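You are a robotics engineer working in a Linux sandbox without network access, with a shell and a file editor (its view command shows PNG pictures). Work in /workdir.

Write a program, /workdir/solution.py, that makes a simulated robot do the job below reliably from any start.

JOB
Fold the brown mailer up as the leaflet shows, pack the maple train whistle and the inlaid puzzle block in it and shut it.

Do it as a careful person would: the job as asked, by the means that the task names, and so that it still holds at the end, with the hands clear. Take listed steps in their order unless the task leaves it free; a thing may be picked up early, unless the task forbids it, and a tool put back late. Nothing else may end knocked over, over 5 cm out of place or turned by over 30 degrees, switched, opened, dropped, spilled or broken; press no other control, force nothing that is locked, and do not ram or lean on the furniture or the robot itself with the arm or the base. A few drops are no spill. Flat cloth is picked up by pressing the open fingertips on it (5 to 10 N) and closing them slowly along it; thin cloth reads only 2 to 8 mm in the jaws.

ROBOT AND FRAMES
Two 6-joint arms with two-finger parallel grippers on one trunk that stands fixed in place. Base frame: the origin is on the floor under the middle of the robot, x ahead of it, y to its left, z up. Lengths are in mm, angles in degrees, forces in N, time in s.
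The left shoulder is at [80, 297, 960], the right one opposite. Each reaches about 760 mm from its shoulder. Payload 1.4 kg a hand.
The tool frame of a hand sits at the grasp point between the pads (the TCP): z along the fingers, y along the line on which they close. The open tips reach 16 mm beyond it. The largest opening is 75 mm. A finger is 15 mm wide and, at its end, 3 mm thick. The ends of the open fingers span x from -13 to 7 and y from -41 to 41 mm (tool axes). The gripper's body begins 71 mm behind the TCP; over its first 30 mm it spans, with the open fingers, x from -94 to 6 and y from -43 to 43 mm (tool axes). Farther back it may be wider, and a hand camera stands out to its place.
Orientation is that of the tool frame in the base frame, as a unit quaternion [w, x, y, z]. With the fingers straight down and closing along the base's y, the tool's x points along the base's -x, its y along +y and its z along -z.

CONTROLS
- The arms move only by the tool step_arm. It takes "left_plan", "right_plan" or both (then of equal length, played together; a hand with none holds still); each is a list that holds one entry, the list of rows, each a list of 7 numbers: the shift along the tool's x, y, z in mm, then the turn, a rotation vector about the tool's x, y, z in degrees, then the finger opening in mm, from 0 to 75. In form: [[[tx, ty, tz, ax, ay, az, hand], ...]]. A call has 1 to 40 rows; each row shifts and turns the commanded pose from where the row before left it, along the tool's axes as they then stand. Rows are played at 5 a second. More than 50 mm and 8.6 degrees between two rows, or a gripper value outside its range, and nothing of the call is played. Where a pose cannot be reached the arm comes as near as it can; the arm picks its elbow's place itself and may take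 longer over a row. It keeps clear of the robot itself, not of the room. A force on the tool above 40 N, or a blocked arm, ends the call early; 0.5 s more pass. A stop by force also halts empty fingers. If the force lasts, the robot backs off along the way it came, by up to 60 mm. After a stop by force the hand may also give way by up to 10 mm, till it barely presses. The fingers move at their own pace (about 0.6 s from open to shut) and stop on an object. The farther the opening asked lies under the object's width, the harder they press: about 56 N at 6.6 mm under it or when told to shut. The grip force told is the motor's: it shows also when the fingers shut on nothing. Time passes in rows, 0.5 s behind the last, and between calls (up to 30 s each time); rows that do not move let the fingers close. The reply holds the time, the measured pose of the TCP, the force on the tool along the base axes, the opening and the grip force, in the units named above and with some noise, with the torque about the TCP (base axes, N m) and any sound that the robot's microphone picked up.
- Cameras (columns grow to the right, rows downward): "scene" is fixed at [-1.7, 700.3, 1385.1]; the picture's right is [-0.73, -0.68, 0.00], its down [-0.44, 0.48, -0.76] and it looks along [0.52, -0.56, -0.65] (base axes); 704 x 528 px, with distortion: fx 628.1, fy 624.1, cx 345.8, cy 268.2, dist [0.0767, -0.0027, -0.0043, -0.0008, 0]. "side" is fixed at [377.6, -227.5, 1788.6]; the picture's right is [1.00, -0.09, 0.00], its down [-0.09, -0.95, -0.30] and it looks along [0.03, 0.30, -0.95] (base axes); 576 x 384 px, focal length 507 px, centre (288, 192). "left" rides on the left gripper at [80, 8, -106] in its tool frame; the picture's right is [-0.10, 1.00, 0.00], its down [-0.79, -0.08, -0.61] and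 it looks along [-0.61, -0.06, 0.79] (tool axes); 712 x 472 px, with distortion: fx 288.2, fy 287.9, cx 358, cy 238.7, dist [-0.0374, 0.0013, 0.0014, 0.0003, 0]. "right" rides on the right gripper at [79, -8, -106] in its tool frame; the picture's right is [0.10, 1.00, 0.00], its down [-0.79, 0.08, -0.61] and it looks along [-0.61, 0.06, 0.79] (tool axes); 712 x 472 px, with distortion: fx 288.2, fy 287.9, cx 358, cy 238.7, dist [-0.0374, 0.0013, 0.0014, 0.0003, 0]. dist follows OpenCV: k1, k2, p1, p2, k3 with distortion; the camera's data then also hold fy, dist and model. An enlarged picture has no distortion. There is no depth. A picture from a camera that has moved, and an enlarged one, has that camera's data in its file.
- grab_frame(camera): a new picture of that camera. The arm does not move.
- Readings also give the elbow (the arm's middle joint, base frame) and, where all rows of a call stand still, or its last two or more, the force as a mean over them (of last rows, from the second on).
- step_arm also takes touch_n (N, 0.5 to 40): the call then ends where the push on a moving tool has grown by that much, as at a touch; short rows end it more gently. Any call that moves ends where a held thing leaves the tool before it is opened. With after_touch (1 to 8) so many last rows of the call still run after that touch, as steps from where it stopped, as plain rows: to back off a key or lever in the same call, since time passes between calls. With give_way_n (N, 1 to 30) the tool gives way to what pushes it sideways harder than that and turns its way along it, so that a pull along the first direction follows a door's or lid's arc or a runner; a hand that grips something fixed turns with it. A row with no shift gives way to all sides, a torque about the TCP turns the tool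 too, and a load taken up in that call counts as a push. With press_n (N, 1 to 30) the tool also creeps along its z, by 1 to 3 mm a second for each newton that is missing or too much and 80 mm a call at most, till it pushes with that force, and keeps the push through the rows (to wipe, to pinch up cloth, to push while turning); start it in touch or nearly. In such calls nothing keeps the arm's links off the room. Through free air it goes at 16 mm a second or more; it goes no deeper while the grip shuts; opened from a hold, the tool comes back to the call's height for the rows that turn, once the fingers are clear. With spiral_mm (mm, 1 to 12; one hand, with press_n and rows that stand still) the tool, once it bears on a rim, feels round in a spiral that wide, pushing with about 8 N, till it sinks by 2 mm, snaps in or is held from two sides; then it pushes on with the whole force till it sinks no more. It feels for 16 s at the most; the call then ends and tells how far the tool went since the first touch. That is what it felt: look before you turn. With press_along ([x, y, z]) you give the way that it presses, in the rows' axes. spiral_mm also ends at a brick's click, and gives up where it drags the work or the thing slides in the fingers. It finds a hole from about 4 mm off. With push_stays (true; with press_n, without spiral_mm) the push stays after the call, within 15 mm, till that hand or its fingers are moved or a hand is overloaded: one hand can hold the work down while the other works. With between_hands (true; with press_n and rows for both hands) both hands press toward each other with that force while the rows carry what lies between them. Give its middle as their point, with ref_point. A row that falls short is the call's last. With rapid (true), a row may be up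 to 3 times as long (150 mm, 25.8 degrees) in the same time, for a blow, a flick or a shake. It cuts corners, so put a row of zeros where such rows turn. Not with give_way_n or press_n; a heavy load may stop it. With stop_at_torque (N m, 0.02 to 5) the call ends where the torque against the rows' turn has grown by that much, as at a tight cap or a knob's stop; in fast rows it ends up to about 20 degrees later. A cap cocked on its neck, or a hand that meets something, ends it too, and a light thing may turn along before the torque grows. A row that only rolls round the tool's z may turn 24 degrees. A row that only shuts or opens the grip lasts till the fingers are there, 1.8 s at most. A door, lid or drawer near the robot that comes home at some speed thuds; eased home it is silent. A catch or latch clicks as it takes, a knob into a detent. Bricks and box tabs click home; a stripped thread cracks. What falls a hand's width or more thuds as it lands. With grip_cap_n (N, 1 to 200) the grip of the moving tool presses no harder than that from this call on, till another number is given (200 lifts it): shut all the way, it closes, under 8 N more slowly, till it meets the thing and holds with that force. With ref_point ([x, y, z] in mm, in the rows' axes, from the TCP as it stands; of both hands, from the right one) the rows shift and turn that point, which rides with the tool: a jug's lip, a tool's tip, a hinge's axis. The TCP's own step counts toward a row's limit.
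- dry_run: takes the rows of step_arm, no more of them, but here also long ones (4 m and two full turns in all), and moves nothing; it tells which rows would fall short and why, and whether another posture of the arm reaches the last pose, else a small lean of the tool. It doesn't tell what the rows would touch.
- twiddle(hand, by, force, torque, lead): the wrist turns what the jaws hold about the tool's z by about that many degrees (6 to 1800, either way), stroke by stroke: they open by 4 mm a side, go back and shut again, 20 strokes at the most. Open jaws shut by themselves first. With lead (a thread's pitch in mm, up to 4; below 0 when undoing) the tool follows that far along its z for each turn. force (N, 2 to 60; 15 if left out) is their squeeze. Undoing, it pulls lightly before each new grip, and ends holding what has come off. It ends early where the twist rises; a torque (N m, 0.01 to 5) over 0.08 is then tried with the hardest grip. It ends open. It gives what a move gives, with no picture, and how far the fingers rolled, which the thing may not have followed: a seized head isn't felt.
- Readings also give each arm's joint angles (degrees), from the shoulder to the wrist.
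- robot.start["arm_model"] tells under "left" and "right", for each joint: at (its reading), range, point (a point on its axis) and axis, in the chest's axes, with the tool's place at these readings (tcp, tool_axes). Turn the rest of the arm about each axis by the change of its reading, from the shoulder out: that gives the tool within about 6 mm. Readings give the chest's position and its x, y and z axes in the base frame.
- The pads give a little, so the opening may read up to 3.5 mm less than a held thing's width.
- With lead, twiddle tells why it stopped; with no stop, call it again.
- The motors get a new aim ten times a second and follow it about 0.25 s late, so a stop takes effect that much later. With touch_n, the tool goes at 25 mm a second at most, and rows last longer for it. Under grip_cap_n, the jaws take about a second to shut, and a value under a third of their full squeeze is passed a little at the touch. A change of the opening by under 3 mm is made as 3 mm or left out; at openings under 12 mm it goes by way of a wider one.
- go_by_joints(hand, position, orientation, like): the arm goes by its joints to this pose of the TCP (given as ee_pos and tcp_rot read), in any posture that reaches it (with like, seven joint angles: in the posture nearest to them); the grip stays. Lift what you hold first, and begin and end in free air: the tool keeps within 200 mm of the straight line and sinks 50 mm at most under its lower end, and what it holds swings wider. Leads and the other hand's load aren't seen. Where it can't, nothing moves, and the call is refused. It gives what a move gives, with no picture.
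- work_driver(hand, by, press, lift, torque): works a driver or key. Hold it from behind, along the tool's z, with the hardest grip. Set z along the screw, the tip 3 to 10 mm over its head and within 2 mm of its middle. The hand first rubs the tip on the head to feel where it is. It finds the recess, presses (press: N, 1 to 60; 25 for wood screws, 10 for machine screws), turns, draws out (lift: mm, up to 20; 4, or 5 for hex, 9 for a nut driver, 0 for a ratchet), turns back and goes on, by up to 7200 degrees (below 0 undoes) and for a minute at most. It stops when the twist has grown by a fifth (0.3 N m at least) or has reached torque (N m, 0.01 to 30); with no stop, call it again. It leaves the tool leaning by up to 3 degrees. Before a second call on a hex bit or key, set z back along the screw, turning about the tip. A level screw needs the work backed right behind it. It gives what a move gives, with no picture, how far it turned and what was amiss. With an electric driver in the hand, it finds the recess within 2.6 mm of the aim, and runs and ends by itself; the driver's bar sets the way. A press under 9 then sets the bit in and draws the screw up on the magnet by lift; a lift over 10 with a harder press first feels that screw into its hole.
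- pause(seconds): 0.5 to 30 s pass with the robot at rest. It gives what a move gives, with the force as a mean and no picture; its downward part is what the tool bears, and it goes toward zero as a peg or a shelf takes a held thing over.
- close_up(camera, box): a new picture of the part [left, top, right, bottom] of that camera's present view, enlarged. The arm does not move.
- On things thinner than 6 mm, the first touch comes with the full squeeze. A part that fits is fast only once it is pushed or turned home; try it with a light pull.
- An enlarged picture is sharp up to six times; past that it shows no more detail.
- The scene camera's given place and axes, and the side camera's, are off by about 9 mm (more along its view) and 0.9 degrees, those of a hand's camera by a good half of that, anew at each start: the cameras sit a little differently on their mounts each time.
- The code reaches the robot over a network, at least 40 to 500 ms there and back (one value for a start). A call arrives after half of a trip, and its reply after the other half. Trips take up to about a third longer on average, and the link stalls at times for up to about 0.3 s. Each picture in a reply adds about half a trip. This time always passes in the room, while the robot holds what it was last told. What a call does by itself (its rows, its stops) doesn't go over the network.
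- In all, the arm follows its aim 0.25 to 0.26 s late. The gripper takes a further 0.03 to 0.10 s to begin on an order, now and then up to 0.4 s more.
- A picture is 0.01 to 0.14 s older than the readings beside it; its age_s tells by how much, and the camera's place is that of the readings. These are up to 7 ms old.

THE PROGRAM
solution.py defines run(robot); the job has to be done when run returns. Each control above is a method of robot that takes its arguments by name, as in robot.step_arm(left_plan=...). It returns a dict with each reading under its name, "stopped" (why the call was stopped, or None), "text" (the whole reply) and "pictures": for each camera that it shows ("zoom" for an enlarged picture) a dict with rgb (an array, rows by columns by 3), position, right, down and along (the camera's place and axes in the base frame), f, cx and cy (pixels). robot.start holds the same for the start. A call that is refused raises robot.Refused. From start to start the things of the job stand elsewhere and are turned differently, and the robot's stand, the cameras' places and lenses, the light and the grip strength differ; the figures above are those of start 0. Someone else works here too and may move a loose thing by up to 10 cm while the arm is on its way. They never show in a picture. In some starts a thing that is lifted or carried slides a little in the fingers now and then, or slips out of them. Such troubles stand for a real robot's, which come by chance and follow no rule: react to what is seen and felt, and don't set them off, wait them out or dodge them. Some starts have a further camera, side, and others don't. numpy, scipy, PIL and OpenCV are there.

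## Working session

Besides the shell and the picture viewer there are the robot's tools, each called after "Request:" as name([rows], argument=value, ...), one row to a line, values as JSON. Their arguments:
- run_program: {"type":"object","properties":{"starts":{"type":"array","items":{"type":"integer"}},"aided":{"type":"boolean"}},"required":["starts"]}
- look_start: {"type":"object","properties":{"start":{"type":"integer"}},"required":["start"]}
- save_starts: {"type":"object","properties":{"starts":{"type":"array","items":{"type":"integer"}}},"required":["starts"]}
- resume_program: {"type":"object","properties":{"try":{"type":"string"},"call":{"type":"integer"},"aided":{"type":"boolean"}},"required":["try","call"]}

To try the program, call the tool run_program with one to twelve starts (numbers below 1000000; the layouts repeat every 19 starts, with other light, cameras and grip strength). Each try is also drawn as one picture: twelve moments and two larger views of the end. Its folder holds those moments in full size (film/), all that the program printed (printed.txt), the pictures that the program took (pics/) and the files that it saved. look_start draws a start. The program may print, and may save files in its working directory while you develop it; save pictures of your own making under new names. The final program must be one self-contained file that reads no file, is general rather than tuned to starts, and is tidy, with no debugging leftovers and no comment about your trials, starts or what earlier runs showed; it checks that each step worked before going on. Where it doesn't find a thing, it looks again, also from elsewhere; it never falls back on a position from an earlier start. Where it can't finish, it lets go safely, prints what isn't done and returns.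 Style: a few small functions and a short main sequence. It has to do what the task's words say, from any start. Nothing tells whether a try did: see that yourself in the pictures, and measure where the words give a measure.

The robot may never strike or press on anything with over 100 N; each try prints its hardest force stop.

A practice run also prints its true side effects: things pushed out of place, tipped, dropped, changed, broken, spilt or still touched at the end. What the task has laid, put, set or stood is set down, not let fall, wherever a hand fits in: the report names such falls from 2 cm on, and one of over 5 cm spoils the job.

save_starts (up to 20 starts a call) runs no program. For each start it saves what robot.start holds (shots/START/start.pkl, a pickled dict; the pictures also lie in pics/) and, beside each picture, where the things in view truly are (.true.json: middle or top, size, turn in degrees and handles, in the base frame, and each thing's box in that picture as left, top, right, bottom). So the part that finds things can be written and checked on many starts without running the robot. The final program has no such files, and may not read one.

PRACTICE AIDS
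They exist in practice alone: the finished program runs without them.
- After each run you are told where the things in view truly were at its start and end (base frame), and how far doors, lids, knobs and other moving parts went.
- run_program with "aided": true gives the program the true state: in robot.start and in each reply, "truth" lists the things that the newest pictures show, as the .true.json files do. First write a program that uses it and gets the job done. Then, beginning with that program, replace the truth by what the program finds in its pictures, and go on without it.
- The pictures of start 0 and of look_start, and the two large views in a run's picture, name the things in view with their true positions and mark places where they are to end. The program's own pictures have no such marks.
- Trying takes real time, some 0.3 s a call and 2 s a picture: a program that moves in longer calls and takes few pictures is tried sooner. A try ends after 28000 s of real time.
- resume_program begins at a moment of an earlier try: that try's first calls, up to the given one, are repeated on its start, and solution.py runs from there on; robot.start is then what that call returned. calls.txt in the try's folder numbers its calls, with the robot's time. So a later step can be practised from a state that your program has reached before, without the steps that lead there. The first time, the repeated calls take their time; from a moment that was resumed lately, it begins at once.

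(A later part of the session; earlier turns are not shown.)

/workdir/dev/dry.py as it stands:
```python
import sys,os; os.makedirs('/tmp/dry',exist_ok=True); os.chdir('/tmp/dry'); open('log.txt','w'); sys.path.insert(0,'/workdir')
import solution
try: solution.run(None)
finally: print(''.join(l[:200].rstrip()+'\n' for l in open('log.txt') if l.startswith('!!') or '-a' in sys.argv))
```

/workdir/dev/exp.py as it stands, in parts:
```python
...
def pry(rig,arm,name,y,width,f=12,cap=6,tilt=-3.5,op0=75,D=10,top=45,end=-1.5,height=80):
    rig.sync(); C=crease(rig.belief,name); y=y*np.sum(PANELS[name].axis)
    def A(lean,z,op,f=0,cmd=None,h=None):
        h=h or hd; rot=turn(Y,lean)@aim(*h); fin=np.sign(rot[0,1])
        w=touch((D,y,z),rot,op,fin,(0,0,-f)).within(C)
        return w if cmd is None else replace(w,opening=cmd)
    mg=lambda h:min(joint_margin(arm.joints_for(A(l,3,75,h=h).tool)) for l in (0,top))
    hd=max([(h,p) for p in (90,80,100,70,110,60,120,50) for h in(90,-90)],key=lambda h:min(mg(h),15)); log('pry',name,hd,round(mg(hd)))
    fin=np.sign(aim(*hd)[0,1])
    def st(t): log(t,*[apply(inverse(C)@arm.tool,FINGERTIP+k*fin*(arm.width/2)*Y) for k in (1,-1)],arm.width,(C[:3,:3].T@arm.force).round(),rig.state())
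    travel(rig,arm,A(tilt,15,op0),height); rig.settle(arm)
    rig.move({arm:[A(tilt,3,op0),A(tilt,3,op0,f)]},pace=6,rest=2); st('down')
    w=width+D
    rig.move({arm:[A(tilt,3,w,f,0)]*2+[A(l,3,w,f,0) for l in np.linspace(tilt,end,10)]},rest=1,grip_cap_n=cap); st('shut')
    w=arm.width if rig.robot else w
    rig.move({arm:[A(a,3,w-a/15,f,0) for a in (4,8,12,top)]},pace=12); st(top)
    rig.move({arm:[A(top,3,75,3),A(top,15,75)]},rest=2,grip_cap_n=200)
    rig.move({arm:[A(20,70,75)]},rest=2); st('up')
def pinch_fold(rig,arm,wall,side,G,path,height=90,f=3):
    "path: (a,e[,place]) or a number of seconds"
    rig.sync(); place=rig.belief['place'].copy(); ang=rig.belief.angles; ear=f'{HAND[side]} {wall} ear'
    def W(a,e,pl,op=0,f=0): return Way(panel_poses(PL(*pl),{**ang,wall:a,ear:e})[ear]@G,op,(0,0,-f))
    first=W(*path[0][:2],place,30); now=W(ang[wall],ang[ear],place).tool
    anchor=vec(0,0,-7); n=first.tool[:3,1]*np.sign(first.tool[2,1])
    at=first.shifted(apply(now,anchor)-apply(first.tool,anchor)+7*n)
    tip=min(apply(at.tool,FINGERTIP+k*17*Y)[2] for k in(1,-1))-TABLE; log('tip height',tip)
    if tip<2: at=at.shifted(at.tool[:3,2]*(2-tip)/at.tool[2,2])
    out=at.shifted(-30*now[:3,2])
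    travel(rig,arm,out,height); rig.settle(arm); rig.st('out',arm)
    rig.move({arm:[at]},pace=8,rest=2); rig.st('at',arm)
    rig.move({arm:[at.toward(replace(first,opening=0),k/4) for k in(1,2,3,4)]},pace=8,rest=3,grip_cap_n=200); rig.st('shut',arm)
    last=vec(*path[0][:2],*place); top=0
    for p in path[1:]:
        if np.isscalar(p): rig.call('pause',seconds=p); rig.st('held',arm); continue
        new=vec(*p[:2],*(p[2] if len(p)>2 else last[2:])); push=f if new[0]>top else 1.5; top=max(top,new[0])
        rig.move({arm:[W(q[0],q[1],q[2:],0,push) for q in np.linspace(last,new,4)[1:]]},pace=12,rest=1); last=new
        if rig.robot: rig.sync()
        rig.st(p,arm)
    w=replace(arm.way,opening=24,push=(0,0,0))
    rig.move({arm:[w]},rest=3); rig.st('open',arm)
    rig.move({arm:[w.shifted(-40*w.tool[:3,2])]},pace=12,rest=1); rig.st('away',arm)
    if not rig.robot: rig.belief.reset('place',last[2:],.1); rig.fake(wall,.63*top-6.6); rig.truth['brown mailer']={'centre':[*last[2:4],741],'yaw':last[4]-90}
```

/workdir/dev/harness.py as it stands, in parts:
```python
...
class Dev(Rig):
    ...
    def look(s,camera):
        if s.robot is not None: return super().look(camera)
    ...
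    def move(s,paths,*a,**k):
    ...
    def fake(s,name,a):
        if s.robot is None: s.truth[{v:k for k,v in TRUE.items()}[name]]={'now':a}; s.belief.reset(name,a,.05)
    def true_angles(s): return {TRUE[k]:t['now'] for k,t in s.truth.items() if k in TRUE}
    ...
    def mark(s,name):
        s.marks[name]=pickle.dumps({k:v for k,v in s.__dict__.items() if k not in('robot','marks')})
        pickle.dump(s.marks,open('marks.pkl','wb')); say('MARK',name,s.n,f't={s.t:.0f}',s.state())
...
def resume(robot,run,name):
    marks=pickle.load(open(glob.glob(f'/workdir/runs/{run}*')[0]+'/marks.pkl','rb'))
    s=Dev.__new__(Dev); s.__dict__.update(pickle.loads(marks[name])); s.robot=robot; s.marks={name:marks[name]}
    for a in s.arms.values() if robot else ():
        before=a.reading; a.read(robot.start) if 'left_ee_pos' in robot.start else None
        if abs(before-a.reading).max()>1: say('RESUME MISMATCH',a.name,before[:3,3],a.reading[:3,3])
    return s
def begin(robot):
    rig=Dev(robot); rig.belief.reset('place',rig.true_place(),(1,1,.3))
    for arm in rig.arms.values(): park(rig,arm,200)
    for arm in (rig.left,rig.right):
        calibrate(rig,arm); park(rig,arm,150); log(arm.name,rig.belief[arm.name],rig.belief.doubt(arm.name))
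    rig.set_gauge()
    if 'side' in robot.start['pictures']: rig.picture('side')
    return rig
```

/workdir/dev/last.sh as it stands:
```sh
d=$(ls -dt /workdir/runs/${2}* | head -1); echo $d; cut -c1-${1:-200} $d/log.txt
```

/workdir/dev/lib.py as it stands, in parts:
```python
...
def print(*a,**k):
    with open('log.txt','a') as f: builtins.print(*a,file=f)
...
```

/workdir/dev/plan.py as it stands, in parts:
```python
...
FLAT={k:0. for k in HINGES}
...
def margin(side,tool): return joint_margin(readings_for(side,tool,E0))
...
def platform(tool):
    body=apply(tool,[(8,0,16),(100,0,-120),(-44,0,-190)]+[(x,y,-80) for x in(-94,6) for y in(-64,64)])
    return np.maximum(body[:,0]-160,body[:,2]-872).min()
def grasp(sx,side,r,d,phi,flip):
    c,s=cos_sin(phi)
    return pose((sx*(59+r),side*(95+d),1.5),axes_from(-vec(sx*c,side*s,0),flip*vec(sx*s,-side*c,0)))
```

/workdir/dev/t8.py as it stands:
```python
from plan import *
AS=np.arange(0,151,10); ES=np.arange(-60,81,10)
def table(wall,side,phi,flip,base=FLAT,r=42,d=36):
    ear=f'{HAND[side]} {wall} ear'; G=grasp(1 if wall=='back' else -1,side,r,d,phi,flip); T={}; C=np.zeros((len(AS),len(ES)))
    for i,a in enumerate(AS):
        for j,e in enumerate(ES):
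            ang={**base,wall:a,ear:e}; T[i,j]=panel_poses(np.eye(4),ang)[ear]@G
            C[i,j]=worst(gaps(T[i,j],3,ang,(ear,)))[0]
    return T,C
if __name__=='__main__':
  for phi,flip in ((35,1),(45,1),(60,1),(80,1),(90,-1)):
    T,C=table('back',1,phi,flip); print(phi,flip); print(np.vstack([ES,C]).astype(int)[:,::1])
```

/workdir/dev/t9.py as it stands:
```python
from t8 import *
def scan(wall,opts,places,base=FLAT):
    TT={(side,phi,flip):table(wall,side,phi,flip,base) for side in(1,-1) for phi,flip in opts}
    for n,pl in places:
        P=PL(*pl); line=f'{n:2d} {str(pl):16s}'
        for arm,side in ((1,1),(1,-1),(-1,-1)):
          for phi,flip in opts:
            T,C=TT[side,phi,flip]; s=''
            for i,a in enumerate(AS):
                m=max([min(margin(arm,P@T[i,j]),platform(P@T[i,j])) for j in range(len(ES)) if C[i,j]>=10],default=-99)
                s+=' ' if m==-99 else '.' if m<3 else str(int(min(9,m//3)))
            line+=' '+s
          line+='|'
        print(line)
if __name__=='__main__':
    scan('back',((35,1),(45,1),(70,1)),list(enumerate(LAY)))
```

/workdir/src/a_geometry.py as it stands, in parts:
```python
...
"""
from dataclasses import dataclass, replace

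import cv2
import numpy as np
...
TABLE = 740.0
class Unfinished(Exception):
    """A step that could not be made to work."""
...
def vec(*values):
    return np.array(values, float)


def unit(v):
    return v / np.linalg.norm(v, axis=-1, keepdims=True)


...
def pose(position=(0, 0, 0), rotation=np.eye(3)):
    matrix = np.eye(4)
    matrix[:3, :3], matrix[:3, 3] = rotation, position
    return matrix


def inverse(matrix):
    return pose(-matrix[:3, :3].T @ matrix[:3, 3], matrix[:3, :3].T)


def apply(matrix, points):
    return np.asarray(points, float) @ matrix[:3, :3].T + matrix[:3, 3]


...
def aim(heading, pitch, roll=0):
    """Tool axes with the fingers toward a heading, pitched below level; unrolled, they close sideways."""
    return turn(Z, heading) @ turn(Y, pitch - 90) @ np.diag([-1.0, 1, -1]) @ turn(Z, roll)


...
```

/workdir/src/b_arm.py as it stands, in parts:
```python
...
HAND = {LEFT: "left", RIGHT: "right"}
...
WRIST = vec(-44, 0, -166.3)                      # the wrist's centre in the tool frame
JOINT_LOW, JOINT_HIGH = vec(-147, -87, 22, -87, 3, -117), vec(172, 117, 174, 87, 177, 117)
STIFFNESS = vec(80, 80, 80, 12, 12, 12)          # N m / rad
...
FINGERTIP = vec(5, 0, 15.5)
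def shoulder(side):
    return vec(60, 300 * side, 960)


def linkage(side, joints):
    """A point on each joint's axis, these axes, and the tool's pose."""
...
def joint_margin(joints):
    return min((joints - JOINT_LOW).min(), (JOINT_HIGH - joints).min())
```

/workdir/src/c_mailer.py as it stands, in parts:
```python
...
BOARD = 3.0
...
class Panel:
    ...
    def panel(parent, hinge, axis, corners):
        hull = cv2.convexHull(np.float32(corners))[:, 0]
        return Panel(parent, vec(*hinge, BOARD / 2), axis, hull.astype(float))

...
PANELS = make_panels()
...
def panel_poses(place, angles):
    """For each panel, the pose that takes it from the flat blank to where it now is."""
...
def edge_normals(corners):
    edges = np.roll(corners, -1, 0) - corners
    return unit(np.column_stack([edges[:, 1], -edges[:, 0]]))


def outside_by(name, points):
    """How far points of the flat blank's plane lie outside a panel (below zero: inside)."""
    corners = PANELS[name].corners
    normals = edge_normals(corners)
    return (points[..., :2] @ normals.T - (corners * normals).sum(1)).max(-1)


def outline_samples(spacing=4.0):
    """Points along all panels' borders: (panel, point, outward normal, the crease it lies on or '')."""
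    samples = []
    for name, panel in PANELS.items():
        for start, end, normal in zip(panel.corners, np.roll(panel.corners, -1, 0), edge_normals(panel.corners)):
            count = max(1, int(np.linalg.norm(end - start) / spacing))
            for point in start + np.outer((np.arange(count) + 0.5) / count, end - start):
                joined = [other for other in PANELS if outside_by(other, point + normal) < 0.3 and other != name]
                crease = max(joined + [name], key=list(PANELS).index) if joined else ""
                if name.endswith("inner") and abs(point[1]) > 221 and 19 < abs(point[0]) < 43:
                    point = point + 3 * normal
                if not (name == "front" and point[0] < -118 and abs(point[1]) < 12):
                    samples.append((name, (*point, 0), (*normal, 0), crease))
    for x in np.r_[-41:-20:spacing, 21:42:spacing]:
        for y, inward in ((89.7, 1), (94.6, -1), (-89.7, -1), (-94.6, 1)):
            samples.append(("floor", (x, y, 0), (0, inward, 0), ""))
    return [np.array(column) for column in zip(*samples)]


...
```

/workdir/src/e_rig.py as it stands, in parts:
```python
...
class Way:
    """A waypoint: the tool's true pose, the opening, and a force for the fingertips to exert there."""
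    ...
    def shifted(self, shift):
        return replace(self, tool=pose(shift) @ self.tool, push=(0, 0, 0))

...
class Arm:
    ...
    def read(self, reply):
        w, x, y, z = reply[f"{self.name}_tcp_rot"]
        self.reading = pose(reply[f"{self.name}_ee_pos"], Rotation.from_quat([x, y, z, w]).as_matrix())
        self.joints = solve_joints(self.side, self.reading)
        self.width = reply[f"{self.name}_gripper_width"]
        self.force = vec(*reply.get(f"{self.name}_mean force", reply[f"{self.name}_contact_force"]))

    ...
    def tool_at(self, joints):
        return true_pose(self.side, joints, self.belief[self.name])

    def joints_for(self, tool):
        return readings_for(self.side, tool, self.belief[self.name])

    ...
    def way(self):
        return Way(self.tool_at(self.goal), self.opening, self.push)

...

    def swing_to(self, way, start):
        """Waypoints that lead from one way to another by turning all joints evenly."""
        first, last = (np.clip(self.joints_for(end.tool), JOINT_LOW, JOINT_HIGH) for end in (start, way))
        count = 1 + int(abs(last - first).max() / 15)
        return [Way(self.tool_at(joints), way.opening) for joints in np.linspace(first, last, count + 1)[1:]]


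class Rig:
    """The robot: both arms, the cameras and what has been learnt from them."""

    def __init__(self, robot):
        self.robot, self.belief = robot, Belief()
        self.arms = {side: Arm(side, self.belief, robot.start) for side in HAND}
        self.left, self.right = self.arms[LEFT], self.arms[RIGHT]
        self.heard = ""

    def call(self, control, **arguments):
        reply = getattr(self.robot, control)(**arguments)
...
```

```bash
cd /workdir/dev
cat > t13.py <<'E'
from t9 import *
def show(wall,phi,flip,places,base=FLAT,rng=range(16),arm=-1,side=-1,**k):
    T,C=table(wall,side,phi,flip,base,**k); print(wall,phi,flip,'   '.join(f'{str(p):15s}' for p in places))
    for i in rng:
        line=f'{AS[i]:3d} '
        for pl in places:
            P=PL(*pl); s=''
            for j in range(len(ES)):
                m=min(margin(arm,P@T[i,j]),platform(P@T[i,j])); s+=(' ' if C[i,j]<5 else '.' if m<3 else str(int(min(9,m//3))))
            line+=s+' | '
        print(line)
if __name__=='__main__':
  ps=[(x,y,h) for x in (360,390) for y in (150,230) for h in (0,12)]
  for phi in (45,55):
    show('front',phi,-1,ps,{**FLAT,'back':84},r=40,d=36)
E
python3 t13.py
```

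```text
front 45 -1 (360, 150, 0)     (360, 150, 12)    (360, 230, 0)     (360, 230, 12)    (390, 150, 0)     (390, 150, 12)    (390, 230, 0)     (390, 230, 12) 
  0               . |               . |               . |               . |               2 |               . |               2 |               . | 
 10           ..... |           .1... |           ..... |           .21.. |           .2232 |           1.... |           .2234 |           31... | 
 20        ........ |        ..342... |        ........ |        .13432.. |        ..123432 |        .152.... |        ..123453 |        16642... | 
 30       ........2 |       ..2442... |       ........2 |       ..24642.. |       ..1246531 |       .27631... |       ..1246643 |       1698531.. | 
 40       ......342 |       135852... |       ......353 |       1358742.. |       12468742. |       389631... |       124689642 |       7999631.. | 
 50      ....13653. |      2579852... |      ....136742 |      35799741.. |      457899741. |      4899731... |      4578999631 |      8999963... | 
 60      .1257974   |      7999841.   |      .1257996   |      99999741   |      89999963   |      999973..   |      99999995   |      9999963.   | 
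 70    3678999963   |    78999974..   |    3678999996   |    999999973.   |    9999999952   |    99999963..   |    9999999984   |    999999962.   | 
 80 ..37999999951   | 49999999973..   | ..37999999984   | 499999999962.   | .59999999984.   | 99999999962..   | .599999999973   | 999999999951.   | 
 90 ..5999999984.   | 69999999962..   | ..59999999971   | 69999999995..   | 189999999973.   | 99999999951..   | 189999999995.   | 9999999998...   | 
100 .19999999972    | 9999999995..    | .19999999991    | 9999999994..    | 59999999995.    | 9999999982..    | 59999999995.    | 999999998...    | 
110 1799999999      | 999999995.      | 1799999999      | 999999994.      | 9999999996      | 999999981.      | 9999999996      | 99999998..      | 
120 8999999         | 9999999         | 8999999         | 9999999         | 9999999         | 9999997         | 9999999         | 9999995         | 
130 9999            | 9999            | 9999            | 9999            | 9999            | 9999            | 9999            | 9999            | 
140 9               | 9               | 9               | 8               | 9               | 9               | 9               | .               | 
150                 |                 |                 |                 |                 |                 |                 |                 | 
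front 55 -1 (360, 150, 0)     (360, 150, 12)    (360, 230, 0)     (360, 230, 12)    (390, 150, 0)     (390, 150, 12)    (390, 230, 0)     (390, 230, 12) 
  0            .... |            .... |            .... |            .... |            .222 |            .... |            .222 |            .... | 
 10          ...... |          .1.... |          ...... |          431... |          123322 |          2..... |          123443 |          42.... | 
 20         ....... |         .42.... |         ....... |         35421.. |         .235321 |         231.... |         .235543 |         6531... | 
 30        .....131 |        .553.... |        .....133 |        357531.. |        .246532. |        1741.... |        .2467532 |        59742... | 
 40        ...1442. |        5863.... |        ...14642 |        58853... |        3688531. |        7851.... |        36897531 |        99742... | 
 50       ...47631  |       48962...  |       ...47963  |       799962..  |       3899852.  |       69951...  |       58999752  |       999841..  | 
 60       1479952   |       89962..   |       1479985   |       999952.   |       8999841   |       99951..   |       9999974   |       999841.   | 
 70      68999941.  |      899951...  |      68999984.  |      9999951..  |      8999973..  |      99994....  |      99999963.  |      999984...  | 
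 80    678999983.   |    7999995...   |    6999999972   |    99999994..   |    899999962.   |    9999983...   |    999999995.   |    99999983..   | 
 90 ..5899999961    | 6999999993..    | ..5999999995    | 69999999982.    | 18999999995.    | 9999999982..    | 189999999992    | 9999999997..    | 
100 ..89999998      | 8999999982      | ..89999998      | 8999999993      | 4999999998      | 999999997.      | 4999999998      | 999999999.      | 
110 .4999999        | 99999998        | .4999999        | 99999998        | 89999999        | 99999998        | 89999999        | 99999998        | 
120 3999999         | 9999998         | 3999999         | 9999999         | 9999999         | 9999998         | 9999999         | 9999998         | 
130 9999997         | 9999997         | 9999998         | 9999997         | 9999997         | 9999995         | 9999998         | 9999993         | 
140 99999           | 99999           | 99999           | 99999           | 99999           | 99999           | 99999           | 99999           | 
150                 |                 |                 |                 |                 |                 |                 |                 | 
```

```bash
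cd /workdir; cat > src/f_moves.py <<'E'
# ---------------------------------------------------------------- getting about without knocking anything

PARKED = vec(-45, -15, 110, 70, 90, 0)
PLATFORM_FRONT, PLATFORM_TOP = 162.0, 872.0
# Balls (x, y, z, radius) that fill a finger, measured from its pad, and the gripper's body.
FINGER_BALLS = np.array([
    (6, 1, 14, 2), (-2, 1, 14, 2), (5, 2, 3, 3), (-12, 2, 3, 3), (4, 3, -10, 4), (-23, 3, -10, 4), (2, 6, -24, 6),
    (-35, 6, -24, 6), (-16, 6, -24, 6), (-1, 10, -40, 9), (-25, 10, -40, 9), (-50, 10, -40, 9), (-4, 14, -59, 12),
    (-30, 14, -59, 12), (-56, 14, -59, 12), (-82, 14, -60, 12)], float)
BODY_BALLS = np.array(
    [(x, y, -81, 13) for x in (-83, -57, -31, -5) for y in (-32, 0, 32)] + [(-44, 0, z, 33) for z in (-110, -145, -180)]
    + [(x, 0, -123, 12) for x in (5, 30, 55)] + [(87, 0, -118, 22)], float)


def touch(point, rotation, opening=0, finger=0, push=(0, 0, 0)):
    """The waypoint that has a fingertip (finger 1 or -1 along the tool's y) or the spot between them at a point."""
    tip = FINGERTIP + finger * (opening / 2 + 1) * Y
    return Way(pose(vec(*point) - rotation @ tip, rotation), opening, tuple(push))


def arm_balls(arm, joints, opening):
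    """Centres and radii of balls that fill the gripper and the forearm."""
    finger = FINGER_BALLS + (0, opening / 2, 0, 0)
    gripper = np.vstack([finger, finger * (1, -1, 1, 1), BODY_BALLS])
    (_, _, elbow, bend, wrist, _), axes, _ = linkage(arm.side, joints)
    links = np.vstack([np.linspace(elbow, bend, 6), (bend + wrist) / 2, wrist + 40 * arm.side * axes[4]])
    return np.vstack([apply(arm.tool_at(joints), gripper[:, :3]), links]), np.r_[gripper[:, 3], [42] * len(links)]


def ease(arm, way):
    """How far inside their limits the joints are at a waypoint (degrees), or the gripper off the platform (mm)."""
    body = apply(way.tool, [(8, 0, 16), (100, 0, -120), (-44, 0, -190)] +
                 [(x, y, -80) for x in (-94, 6) for y in (-64, 64)])
    room = np.maximum(body[:, 0] - PLATFORM_FRONT, body[:, 2] - PLATFORM_TOP).min()
    return min(joint_margin(arm.joints_for(way.tool)), room)


def easiest(arm, choices, enough=12):
    """Of some lists of waypoints, the first that the arm can take with ease, or else the easiest."""
    return max(choices, key=lambda ways: min(enough, *(ease(arm, way) for way in ways)))


class Room:
    """What one arm has to keep clear of: the mailer, the table and what lies on it, the leaflet, the other arm."""

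    def __init__(self, rig, arm):
        other = rig.arms[-arm.side]
        self.arm, self.far_end = arm, rig.far_end
        self.other, self.other_radii = arm_balls(other, other.goal, max(other.opening, other.width))
        self.panels = {name: inverse(panel) for name, panel in panel_poses(rig.belief.place, rig.belief.angles).items()}

    def gap(self, joints, opening):
        centres, radii = arm_balls(self.arm, joints, opening)
        x, _, z = centres.T
        gaps = [z - TABLE - 15, np.maximum(x - PLATFORM_FRONT, z - PLATFORM_TOP), self.far_end + 0.3 * (z - TABLE) - x,
                (np.linalg.norm(centres[:, None] - self.other, axis=2) - self.other_radii).min(1)]
        for name, back in self.panels.items():
            local = apply(back, centres)
            gaps.append(np.hypot(np.maximum(outside_by(name, local), 0), local[:, 2] - BOARD / 2) - BOARD / 2)
        return (np.min(gaps, 0) - radii).min()


def route(rig, arm, way, wanted=22):
    """Joint angles that lead to a waypoint by the shortest of some detours that keeps clear of everything."""
    room, opening = Room(rig, arm), max(arm.opening, way.opening)
    low, high = JOINT_LOW + 4, JOINT_HIGH - 4

    def stations(joints):
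        tool = arm.tool_at(joints)
        away = unit((tool[:3, 3] - apply(rig.belief.place, (60, 0, 0))) * (1, 1, 0))
        return [joints] + [np.clip(arm.joints_for(pose(up * Z + aside) @ tool), low, high) for up in (50, 110, 190, 280)
                           for aside in (0, 70 * away, -60 * tool[:3, 2], -70 * X)]

    nodes = stations(arm.goal) + stations(np.clip(arm.joints_for(way.tool), JOINT_LOW, JOINT_HIGH))
    first, last = 0, len(nodes) // 2
    ends = [(apply(arm.tool_at(nodes[end]), FINGERTIP), room.gap(nodes[end], opening)) for end in (first, last)]

    @cache
    def lack(a, b):
        worst = 0
        for joints in np.linspace(nodes[a], nodes[b], 3 + int(abs(nodes[a] - nodes[b]).max() / 2.5))[1:-1]:
            tip = apply(arm.tool_at(joints), FINGERTIP)
            needed = min(wanted, *(gap - 2 + 0.15 * np.linalg.norm(tip - end) for end, gap in ends))
            worst = max(worst, needed - room.gap(joints, opening))
        return worst

    def length(path):
        return sum(np.linalg.norm((nodes[a] - nodes[b]) * (3, 3, 2, 1.5, 1, 0.5)) for a, b in zip(path, path[1:]))

    paths = sorted(((first, a, b, last) for a in range(last) for b in range(last, len(nodes))), key=length)
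    for allowed in (0, 6, 14, 30):
        for start, a, b, end in paths:
            if lack(start, a) <= allowed and lack(b, end) <= allowed and lack(a, b) <= allowed:
                return [nodes[a], nodes[b], nodes[end]]
    raise Unfinished(f"the {arm.name} hand finds no free way")


def travel(rig, arm, way):
    """Take a hand through free air to a waypoint."""
    ways, before = [], arm.goal
    for joints in route(rig, arm, way):
        count = 1 + int(abs(joints - before).max() / 8)
        ways += [Way(arm.tool_at(between), way.opening) for between in np.linspace(before, joints, count + 1)[1:]]
        before = joints
    rig.move({arm: ways}, pace=45, rest=2)


def park(rig, arm):
    travel(rig, arm, Way(arm.tool_at(PARKED), arm.opening))


# ---------------------------------------------------------------- looking

HAND_CAMERA, GAZE = vec(80, 0, -106), unit(vec(-0.25, 0, 1))


def viewpoint(target, distance, rotation):
    return Way(pose(target - rotation @ (HAND_CAMERA + distance * GAZE), rotation), 75)


def calibrate(rig, arm):
    """Learn an arm's errors from pictures of the flat blank, taken in varied postures."""
    target = apply(rig.belief.place, (20, 50 * arm.side, 0))
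    bearing = np.degrees(np.arctan2(*(target - shoulder(arm.side))[1::-1]))
    for swerve, pitch, roll, distance in ((0, 85, 0, 300), (-40, 70, -75, 240), (50, 60, -50, 230),
                                          (0, 60, 0, 220), (-50, 60, 50, 230), (40, 70, 75, 240)):
        ways = [viewpoint(target, distance + farther, aim(bearing + swerve * share, pitch, roll))
                for share in (1, 0.6, 0.3, 0) for farther in (0, 40, 80)]
        ways = [way for way in ways if ease(arm, way) > 3]
        if ways:
            travel(rig, arm, ways[0])
            rig.look(arm.name)
E
python3 - <<'E'
import re
p='/workdir/src/a_geometry.py'; s=open(p).read(); s=s.replace("from dataclasses import dataclass, replace\n","from dataclasses import dataclass, replace\nfrom functools import cache\n"); open(p,'w').write(s)
p='/workdir/src/b_arm.py'; s=open(p).read()
s=s.replace("JOINT_LOW, JOINT_HIGH = vec(-147, -87, 22, -87, 3, -117)","JOINT_LOW, JOINT_HIGH = vec(-147, -87, 30, -87, 3, -117)"); open(p,'w').write(s)
p='/workdir/src/c_mailer.py'; s=open(p).read()
s=s.replace('''    corners = PANELS[name].corners
    normals = edge_normals(corners)
    return (points[..., :2] @ normals.T - (corners * normals).sum(1)).max(-1)''','''    return (points[..., :2] @ NORMALS[name].T - (PANELS[name].corners * NORMALS[name]).sum(1)).max(-1)''')
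s=s.replace('''def outside_by(name, points):''','''NORMALS = {name: edge_normals(panel.corners) for name, panel in PANELS.items()}


def outside_by(name, points):''')
s=s.replace("np.roll(panel.corners, -1, 0), edge_normals(panel.corners))","np.roll(panel.corners, -1, 0), NORMALS[name])")
open(p,'w').write(s)
p='/workdir/src/e_rig.py'; s=open(p).read()
i=s.index("    def swing_to"); j=s.index("class Rig")
s=s[:i].rstrip()+"\n\n\n"+s[j:]
s=s.replace('''        self.heard = ""
''','''        self.heard = ""
        self.far_end = 600.0                     # beyond this x the leaflet may stand
''')
open(p,'w').write(s)
p='/workdir/dev/harness.py'; s=open(p).read()
s=s.replace("park(rig,arm,200)","park(rig,arm)").replace("park(rig,arm,150)","park(rig,arm)")
s=s.replace("    for arm in rig.arms.values(): park(rig,arm)\n","    rig.far_end=apply(rig.belief.place,[(286,70,0),(286,-70,0)])[:,0].max()+10\n    for arm in rig.arms.values(): park(rig,arm)\n")
s=s.replace("s.robot=robot; s.marks={name:marks[name]}","s.robot=robot; s.marks={name:marks[name]}; s.far_end=getattr(s,'far_end',710)")
open(p,'w').write(s)
p='/workdir/dev/exp.py'; s=open(p).read()
s=s.replace("travel(rig,arm,A(tilt,15,op0),height)","travel(rig,arm,A(tilt,15,op0))").replace("travel(rig,arm,out,height)","travel(rig,arm,out)")
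s=s.replace("w.shifted(-40*w.tool[:3,2])","w.shifted(35*Z-10*w.tool[:3,2])")
s+='''
def ear_tip(side,wall,a,e,r=34,d=38,off=4):
    "point on the ear's outer face, box frame"
    sx=1 if wall=='back' else -1; ear=f'{HAND[side]} {wall} ear'
    M=panel_poses(np.eye(4),{**FLAT,wall:a,ear:e})[ear]
    return apply(M,(sx*(59+r),side*(95+d),-off)),M[:3,2]
'''
open(p,'w').write(s)
E
cd dev; python3 build.py; cd ..
cat > solution.py <<'E'
import sys; sys.path.insert(0,'/workdir/dev')
from exp import *
def run(robot):
    rig=resume(robot,'031','stage1'); L,R=rig.left,rig.right
    pinch_fold(rig,L,'back',1,grasp(1,1,40,34,40,1),[(55,10),(70,10),(90,0),(110,-10),(130,-25),(145,-30),(145,-30,(375,165,6)),20,(120,-20),(98,-10)])
    park(rig,L)
    rig.mark('B')
    for k in range(3):
        pry(rig,R,'right front ear',-83,55.3,top=52); rig.fake('right front ear',30)
        if rig.true_angles()['right front ear']>20: break
    else: return
    rig.mark('pried')
    pinch_fold(rig,R,'front',-1,grasp(-1,-1,40,36,55,-1),[(28,35),(45,30),(65,15),(90,0),(120,-20),(145,-30),25,(120,-20),(96,-10)])
    rig.mark('F')
E
time python3 dev/dry.py
```

```text
722 lines
MARK B 68 t=123 B=85 Lb=32 | [375. 165.   6.] z741 tNone
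MARK pried 75 t=123 B=85 Lb=32 Rf=30 | [375. 165.   6.] z741 tNone
MARK F 88 t=123 F=85 B=85 Lb=32 Rf=30 | [375.1 165.1   6.2] z741 tNone
!! platform 69 right -1
!! platform 71 right -9
!! reach 71 (-8, 0, 'right', [67.0, 41.0, 123.0, 2.0, 114.0, -125.0])
!! platform 72 right -10
!! reach 72 (-8, 0, 'right', [67.0, 41.0, 121.0, 3.0, 115.0, -125.0])
!! platform 73 right -31
!! reach 73 (-10, 3, 'right', [75.0, 80.0, 47.0, 97.0, 136.0, -112.0])
!! platform 74 right -31
!! reach 74 (-10, 1, 'right', [75.0, 76.0, 51.0, 97.0, 136.0, -112.0])
!! platform 75 right 2
!! reach 75 (-6, 0, 'right', [71.0, 40.0, 98.0, 50.0, 126.0, -123.0])
!! platform 76 right -4

real	0m1.435s
user	0m1.520s
sys	0m0.059s
```

```bash
cd /workdir; sed -i 's/mg=lambda h:min(joint_margin(arm.joints_for(A(l,3,75,h=h).tool)) for l in (0,top))/mg=lambda h:min(ease(arm,A(l,3,75,h=h)) for l in (0,top))/' dev/exp.py
python3 - <<'E'
s=open('solution.py').read()
s=s.replace("    park(rig,L)\n    rig.mark('B')","    rig.mark('B')").replace("pry(rig,R,","pry(rig,L,").replace("    rig.mark('pried')","    park(rig,L)\n    rig.mark('pried')")
open('solution.py','w').write(s)
E
python3 dev/dry.py; grep pry /tmp/dry/log.txt
```

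```text
MARK B 67 t=123 B=85 Lb=32 | [375. 165.   6.] z741 tNone
MARK pried 74 t=123 B=85 Lb=32 Rf=30 | [375. 165.   6.] z741 tNone
MARK F 88 t=123 F=85 B=85 Lb=32 Rf=30 | [375.1 165.1   6.2] z741 tNone
!! platform 75 right -4

pry right front ear (-90, 90) 34
```

Request:
resume_program(try="031_start9", call=53, aided=true)

```text
start 9: the program ran to its end; ended at 292 s after 56 calls; force stops 0; side effects: none; picture: runs/033_start9/film.png
truly, at the start (base frame, mm): brown mailer middle [409.0, 166.0, 741.0], turned -82.0 degrees; maple train whistle middle [441.0, -247.0, 752.0], turned -82.0 degrees; brown mailer inside top [413.0, 167.0, 743.0], turned -82.0 degrees; inlaid puzzle block middle [528.0, -239.0, 752.0], turned -89.0 degrees; brown mailer front wall middle [322.0, 154.0, 741.0], turned to 0.0 degrees (shut 90.0, open 0.0); brown mailer right front ear middle [340.0, 34.0, 741.0], turned to -0.0 degrees (shut 90.0, open 0.0); brown mailer left front ear middle [305.0, 274.0, 741.0], turned to -0.0 degrees (shut 90.0, open 0.0); brown mailer right outer wall middle [427.0, 40.0, 741.0], turned to -0.0 degrees (shut 90.0, open 0.0); brown mailer right wall top middle [432.0, 7.0, 741.0], turned to 0.0 degrees (shut 90.0, open 0.0); brown mailer left outer wall middle [390.0, 293.0, 741.0], turned to -0.0 degrees (shut 90.0, open 0.0); brown mailer back wall middle [497.0, 179.0, 741.0], turned to -0.0 degrees (shut 90.0, open 0.0); brown mailer right inner wall middle [437.0, -25.0, 741.0], turned to 0.0 degrees (shut 90.0, open 0.0); brown mailer left wall top middle [386.0, 326.0, 741.0], turned to 0.0 degrees (shut 90.0, open 0.0); brown mailer right back ear middle [513.0, 59.0, 741.0], turned to 0.0 degrees (shut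 90.0, open 0.0); brown mailer left inner wall middle [381.0, 357.0, 741.0], turned to 0.0 degrees (shut 90.0, open 0.0); brown mailer left back ear middle [478.0, 299.0, 741.0], turned to 0.0 degrees (shut 90.0, open 0.0)
truly, at the end (base frame, mm): brown mailer middle [356.0, 188.0, 741.0], turned -104.0 degrees; maple train whistle middle [441.0, -247.0, 752.0], turned -82.0 degrees; brown mailer inside top [360.0, 187.0, 743.0], turned -104.0 degrees; inlaid puzzle block middle [528.0, -239.0, 752.0], turned -89.0 degrees; brown mailer right front ear middle [243.0, 93.0, 754.0], turned to 27.6 degrees (shut 90.0, open 0.0); brown mailer right wall top middle [318.0, 31.0, 742.0], turned to -0.0 degrees (shut 90.0, open 0.0); brown mailer right outer wall middle [326.0, 63.0, 742.0], turned to 0.1 degrees (shut 90.0, open 0.0); brown mailer right inner wall middle [310.0, 0.0, 742.0], turned to -0.1 degrees (shut 90.0, open 0.0); brown mailer right back ear middle [394.0, 54.0, 768.0], turned to -1.1 degrees (shut 90.0, open 0.0); brown mailer right lid wing middle [426.0, 59.0, 852.0], turned to -0.1 degrees (shut 90.0, open 0.0); brown mailer front wall middle [270.0, 208.0, 742.0], turned to 0.0 degrees (shut 90.0, open 0.0); brown mailer back wall middle [423.0, 171.0, 769.0], turned to 70.5 degrees (shut 90.0, open 0.0); brown mailer lid middle [451.0, 165.0, 851.0], turned to 0.0 degrees (shut 90.0, open 0.0); brown mailer tuck flap middle [478.0, 158.0, 930.0], turned to -0.0 degrees (shut 90.0, open 0.0); brown mailer left front ear middle [300.0, 326.0, 742.0], turned to 1.1 degrees (shut 90.0, open 0.0); brown mailer left outer wall middle [386.0, 312.0, 742.0], turned to 0.0 degrees (shut 90.0, open 0.0)
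truly, parts that move: brown mailer front wall turns from 90 (shut) to 0 (open) degrees: 0 at the start, -0.1 to 0.5 on the way, 0 at the end; brown mailer right front ear turns from 90 (shut) to 0 (open) degrees: -0 at the start, -0 to 64.7 on the way, 27.6 at the end; brown mailer left front ear turns from 90 (shut) to 0 (open) degrees: -0 at the start, -0 to 1.3 on the way, 1.1 at the end; brown mailer right outer wall turns from 90 (shut) to 0 (open) degrees: -0 at the start, -0 to 0.4 on the way, 0.1 at the end; brown mailer right wall top turns from 90 (shut) to 0 (open) degrees: 0 at the start, -0.1 to 0 on the way, -0 at the end; brown mailer left outer wall turns from 90 (shut) to 0 (open) degrees: -0 at the start, -0 to 2.1 on the way, 0 at the end; brown mailer back wall turns from 90 (shut) to 0 (open) degrees: -0 at the start, -0 to 138.3 on the way, 70.5 at the end; brown mailer right inner wall turns from 90 (shut) to 0 (open) degrees: 0 at the start, -0.1 to 0 on the way, -0.1 at the end
MARK B 69 t=176 B=80 lid=1 LT=1 LI=1 Lf=1 Lb=2 Rb=-1 | [356. 176.  -5.] z741 t0
MARK pried 96 t=240 B=71 LT=1 LI=1 Lf=1 Lb=2 Rf=30 Rb=-1 | [359. 175.  -6.] z741 t0
MARK F 109 t=291 B=70 LT=1 LI=1 Lf=1 Lb=2 Rf=28 Rb=-1 | [356. 188. -14.] z741 t0
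```

```bash
cd /workdir; sh dev/last.sh 150 | tail -n +9
```

```text
[62] (130, -25) l[ 48.6 117.1  32. ] F[1 1 2] w5 B=121 Lb=-19 | [327. 156.  11.] z742 t0
[63] (145, -30) l[ 43.6 117.1  28.9] F[1 0 2] w5 B=135 Lb=-23 | [325. 155.  10.] z741 t0
[64] (145, -30, (375, 165, 6)) l[ 41.9 117.   26.7] F[-2  0  3] w2 B=138 lid=1 LO=1 Lf=1 Lb=-20 Rb=-5 | [341. 167.  -7.] z742 t0
[65] held l[ 42.5 117.6  26.6] F[-2 -1  3] w2 B=138 lid=1 Lf=1 Lb=-20 Rb=-6 | [341. 167.  -7.] z741 t0
[66] (120, -20) l[ 47.3 118.2  27.6] F[-2 -1  2] w2 B=117 lid=1 LO=1 Lf=1 Lb=-3 Rb=-1 | [338. 180. -13.] z743 t1
[67] (98, -10) l[ 52.7 120.9  33. ] F[-1 -1  3] w2 B=99 lid=1 LO=2 LT=4 LI=2 Lf=1 Rb=-1 | [360. 173.  -6.] z762 t8
[68] open l[ 52.  119.7  33.9] F[-2 -1  1] w24 B=84 lid=1 LT=1 LI=1 Lf=1 Lb=2 Rb=-1 | [358. 176.  -6.] z741 t0
[69] away l[ 48.1 125.9  74.8] F[ 0 -1 -1] w24 B=80 lid=1 LT=1 LI=1 Lf=1 Lb=2 Rb=-1 | [356. 176.  -5.] z741 t0
MARK B 69 t=176 B=80 lid=1 LT=1 LI=1 Lf=1 Lb=2 Rb=-1 | [356. 176.  -5.] z741 t0
pry right front ear (-90, 100) 32
down [ 8.2 79.4  8.9] [-66.5  79.7   4.7] 74.8 [ 2.  2. 11.] B=80 lid=1 LT=1 LI=1 Lf=1 Lb=2 Rb=-1 | [356. 176.  -5.] z741 t0
shut [-1.7 77.2  7.1] [-57.6  77.2   6.5] 55.9 [-3. -1.  9.] B=80 lid=1 LT=1 LI=1 Lf=1 Lb=2 Rf=1 Rb=-1 | [356. 173.  -4.] z742 t0
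52 [ 4.5 76.   6.6] [ 4.5 76.   6.6] 0.0 [-2.  1.  5.] B=71 LT=1 LI=1 Lf=1 Lb=2 Rb=-1 | [358. 176.  -5.] z742 t0
up [ 8.1 80.  76.9] [-62.   80.2 103.5] 75.0 [ 0.  1. -1.] B=71 LT=1 LI=1 Lf=1 Lb=2 Rb=-1 | [358. 177.  -5.] z741 t0
pry right front ear (-90, 100) 33
down [ 8.5 80.   8.9] [-66.2  80.6   4.3] 74.8 [ 2.  1. 15.] B=71 LT=1 LI=1 Lf=1 Lb=2 Rb=-1 | [358. 177.  -5.] z741 t0
shut [-1.2 78.5  6.6] [-57.9  78.6   5.3] 56.7 [-3.  1. 11.] B=71 LT=1 LI=1 Lf=1 Lb=2 Rf=1 Rb=-1 | [357. 174.  -4.] z742 t0
52 [ 1.7 77.8  6.2] [-14.1  78.8  25.4] 24.9 [-3. -0.  6.] B=71 LT=1 LI=1 Lf=1 Lb=2 Rf=7 Rb=-1 | [358. 175.  -4.] z741 t0
up [ 8.8 82.9 71.3] [-61.5  82.7  96.9] 74.8 [ 1.  1. -1.] B=71 LT=1 LI=1 Lf=1 Lb=2 Rf=7 Rb=-1 | [358. 176.  -5.] z742 t0
pry right front ear (-90, 100) 33
down [ 7.6 80.9  8.9] [-66.8  81.1   4.4] 74.5 [ 2. -1. 16.] B=71 LT=1 LI=1 Lf=1 Lb=2 Rf=7 Rb=-1 | [358. 176.  -5.] z742 t0
shut [-0.5 79.5  6.7] [-56.7  79.5   5.2] 56.2 [-4. -0. 12.] B=71 LT=1 LI=1 Lf=1 Lb=2 Rf=8 Rb=-1 | [357. 174.  -4.] z742 t0
52 [ 3.  79.1  7.5] [-26.3  79.8  47. ] 49.2 [-3. -1. 10.] B=71 LT=1 LI=1 Lf=1 Lb=2 Rf=65 Rb=-1 | [359. 175.  -5.] z742 t0
up [10.8 86.5 71.3] [-59.6  86.8  97. ] 75.0 [ 1.  0. -1.] B=71 LT=1 LI=1 Lf=1 Lb=2 Rf=30 Rb=-1 | [359. 175.  -6.] z741 t0
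MARK pried 96 t=240 B=71 LT=1 LI=1 Lf=1 Lb=2 Rf=30 Rb=-1 | [359. 175.  -6.] z741 t0
tip height -0.9817888882575971
!! platform 97 right -57
   >> 97 right hand out of reach, approached as far as the arm can: row 29 (row 29: the arm would meet the robot's body; short by 10.0 mm and 2.0 degr
[97] out r[ -54.6 -167.4   32.2] F[0 0 1] w30 B=71 LT=1 LI=1 Lf=1 Lb=2 Rf=30 Rb=-1 | [359. 175.  -6.] z741 t0
!! platform 98 right -38
   >> 98 right hand out of reach, approached as far as the arm can: row 3 (row 3: the arm would meet the robot's body; short by 3.0 mm and 1.0 degrees
[98] at r[ -57.7 -155.5   27.2] F[ 4 -3  3] w30 B=71 LT=1 LI=1 Lf=1 Lb=2 Rf=30 Rb=-1 | [359. 175.  -6.] z741 t0
!! platform 99 right -34
   >> 99 right hand out of reach, approached as far as the arm can: row 1 (row 1: the arm would meet the robot's body; short by 10.0 mm and 2.0 degree
[99] shut r[ -57.7 -155.3   27.1] F[ 3 -3  3] w30 B=71 LT=1 LI=1 Lf=1 Lb=2 Rf=30 Rb=-1 | [359. 175.  -6.] z741 t0
!! platform 100 right -19
   >> 100 right hand out of reach, approached as far as the arm can: row 1 (row 1: the arm would meet the robot's body; short by 11.0 mm and 3.0 degre
[100] (45, 30) r[ -57.8 -155.2   27.1] F[ 5 -2  2] w0 B=71 LT=1 LI=1 Lf=1 Lb=2 Rf=30 Rb=-1 | [359. 175.  -6.] z741 t0
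!! platform 101 right -1
[101] (65, 15) r[ -74.3 -145.6    6.7] F[-1  0  1] w0 B=70 LT=1 LI=1 Lf=1 Lb=2 Rf=28 Rb=-1 | [361. 185. -10.] z741 t0
[102] (90, 0) r[ -68.2 -146.3    6.8] F[-1 -1  1] w0 B=70 LT=1 LI=1 Lf=1 Lb=2 Rf=29 Rb=-1 | [362. 186. -10.] z741 t0
[103] (120, -20) r[ -61.3 -142.7   10. ] F[-1 -1  2] w0 B=70 LT=1 LI=1 Lf=1 Lb=2 Rf=29 Rb=-1 | [363. 186. -10.] z741 t0
[104] (145, -30) r[ -50.9 -136.5    7.6] F[-1 -1  0] w0 B=70 LT=1 LI=1 Lf=1 Lb=2 Rf=29 Rb=-1 | [363. 186. -10.] z741 t0
[105] held r[ -50.1 -136.2    7.7] F[-1 -1  1] w0 B=70 LT=1 LI=1 Lf=1 Lb=2 Rf=29 Rb=-1 | [363. 186. -10.] z741 t0
[106] (120, -20) r[ -59.7 -137.2   15.6] F[ 1  1 -1] w0 B=70 LT=1 LI=1 Lf=1 Lb=2 Rf=29 Rb=-1 | [363. 186. -10.] z741 t0
[107] (96, -10) r[ -64.3 -141.    13.2] F[ 1  1 -2] w0 B=70 LT=1 LI=1 Lf=1 Lb=2 Rf=28 Rb=-1 | [362. 186. -11.] z741 t0
[108] open r[ -62.  -137.2   18.8] F[ 0  0 -2] w24 B=70 LT=1 LI=1 Lf=1 Lb=2 Rf=28 Rb=-1 | [356. 188. -14.] z741 t0
[109] away r[ -59.6 -140.8   63.5] F[ 0  2 -1] w24 B=70 LT=1 LI=1 Lf=1 Lb=2 Rf=28 Rb=-1 | [356. 188. -14.] z741 t0
MARK F 109 t=291 B=70 LT=1 LI=1 Lf=1 Lb=2 Rf=28 Rb=-1 | [356. 188. -14.] z741 t0
```

```bash
cd /workdir; sh dev/last.sh 150 | head -9; python3 dev/mont.py -g 'film/*.png' -r 0:6 -c 3 -w 600
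```

```text
/workdir/runs/033_start9
tip height 18.09752102963762
[56] out l[100.6 124.5  44.6] F[-2  0  2] w30 B=22 Lb=32 | [336. 159.  14.] z742 t0
[57] at l[ 83.5 109.7  27.5] F[ 2  1 -2] w30 B=22 Lb=30 | [336. 159.  14.] z742 t0
[58] shut l[ 75.  114.1  31.3] F[ 2  0 -1] w5 B=45 Lb=13 | [328. 156.  11.] z742 t1
[59] (70, 10) l[ 72.7 118.5  33.1] F[ 2 -1  1] w6 B=58 Lb=13 | [327. 156.  12.] z742 t0
[60] (90, 0) l[ 62.5 119.3  34.2] F[2 0 1] w6 B=79 Lb=5 | [327. 156.  11.] z741 t0
[61] (110, -10) l[ 55.7 119.3  33.6] F[0 1 2] w5 B=100 Lb=-5 | [326. 155.  11.] z742 t0
[62] (130, -25) l[ 48.6 117.1  32. ] F[1 1 2] w5 B=121 Lb=-19 | [327. 156.  11.] z742 t0
/workdir/runs/033_start9 6
```

View /workdir/my/m.png

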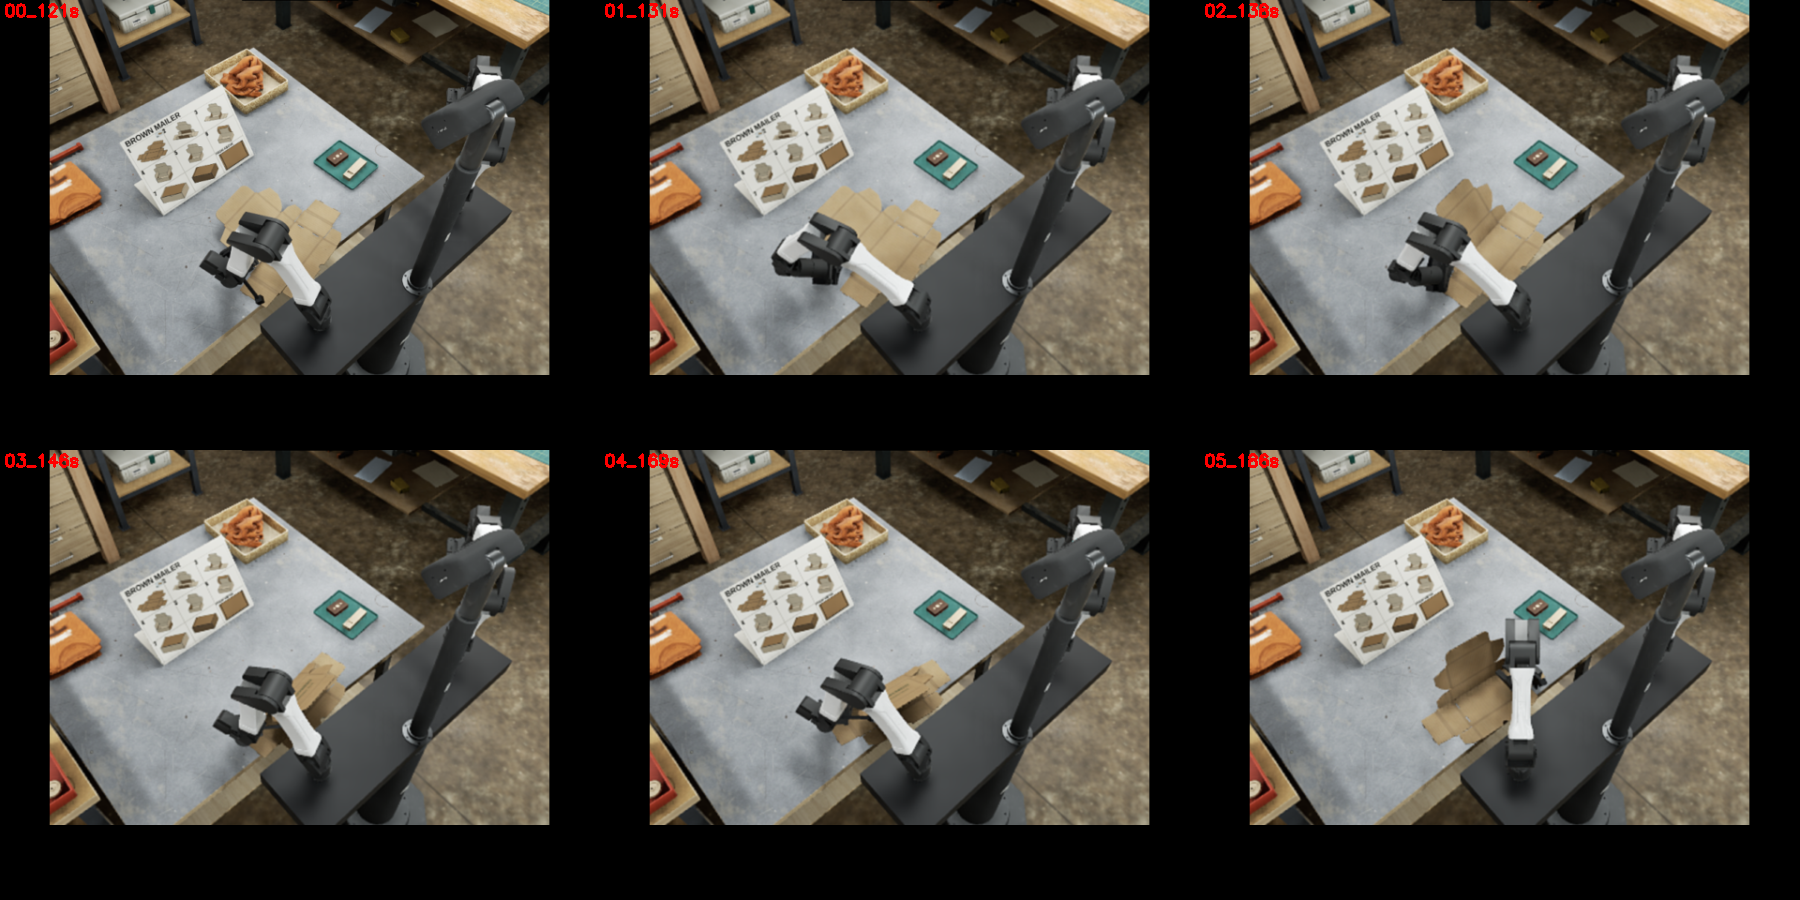

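```bash
cd /workdir; cat > solution.py <<'E'
def run(robot):
    def z(n,w): return [[[0]*6+[w]]*n]
    def show(r): print(r['left_gripper_width'],r['left_finger_force'])
    show(robot.start)
    robot.grab_frame(camera='left'); robot.close_up(camera='left',box=[230,100,490,330])
    show(robot.step_arm(left_plan=z(3,0)))
    show(robot.step_arm(left_plan=z(3,14)))
    show(robot.step_arm(left_plan=z(4,0)))
    robot.close_up(camera='left',box=[230,100,490,330])
E
```

```text
(no output)
```

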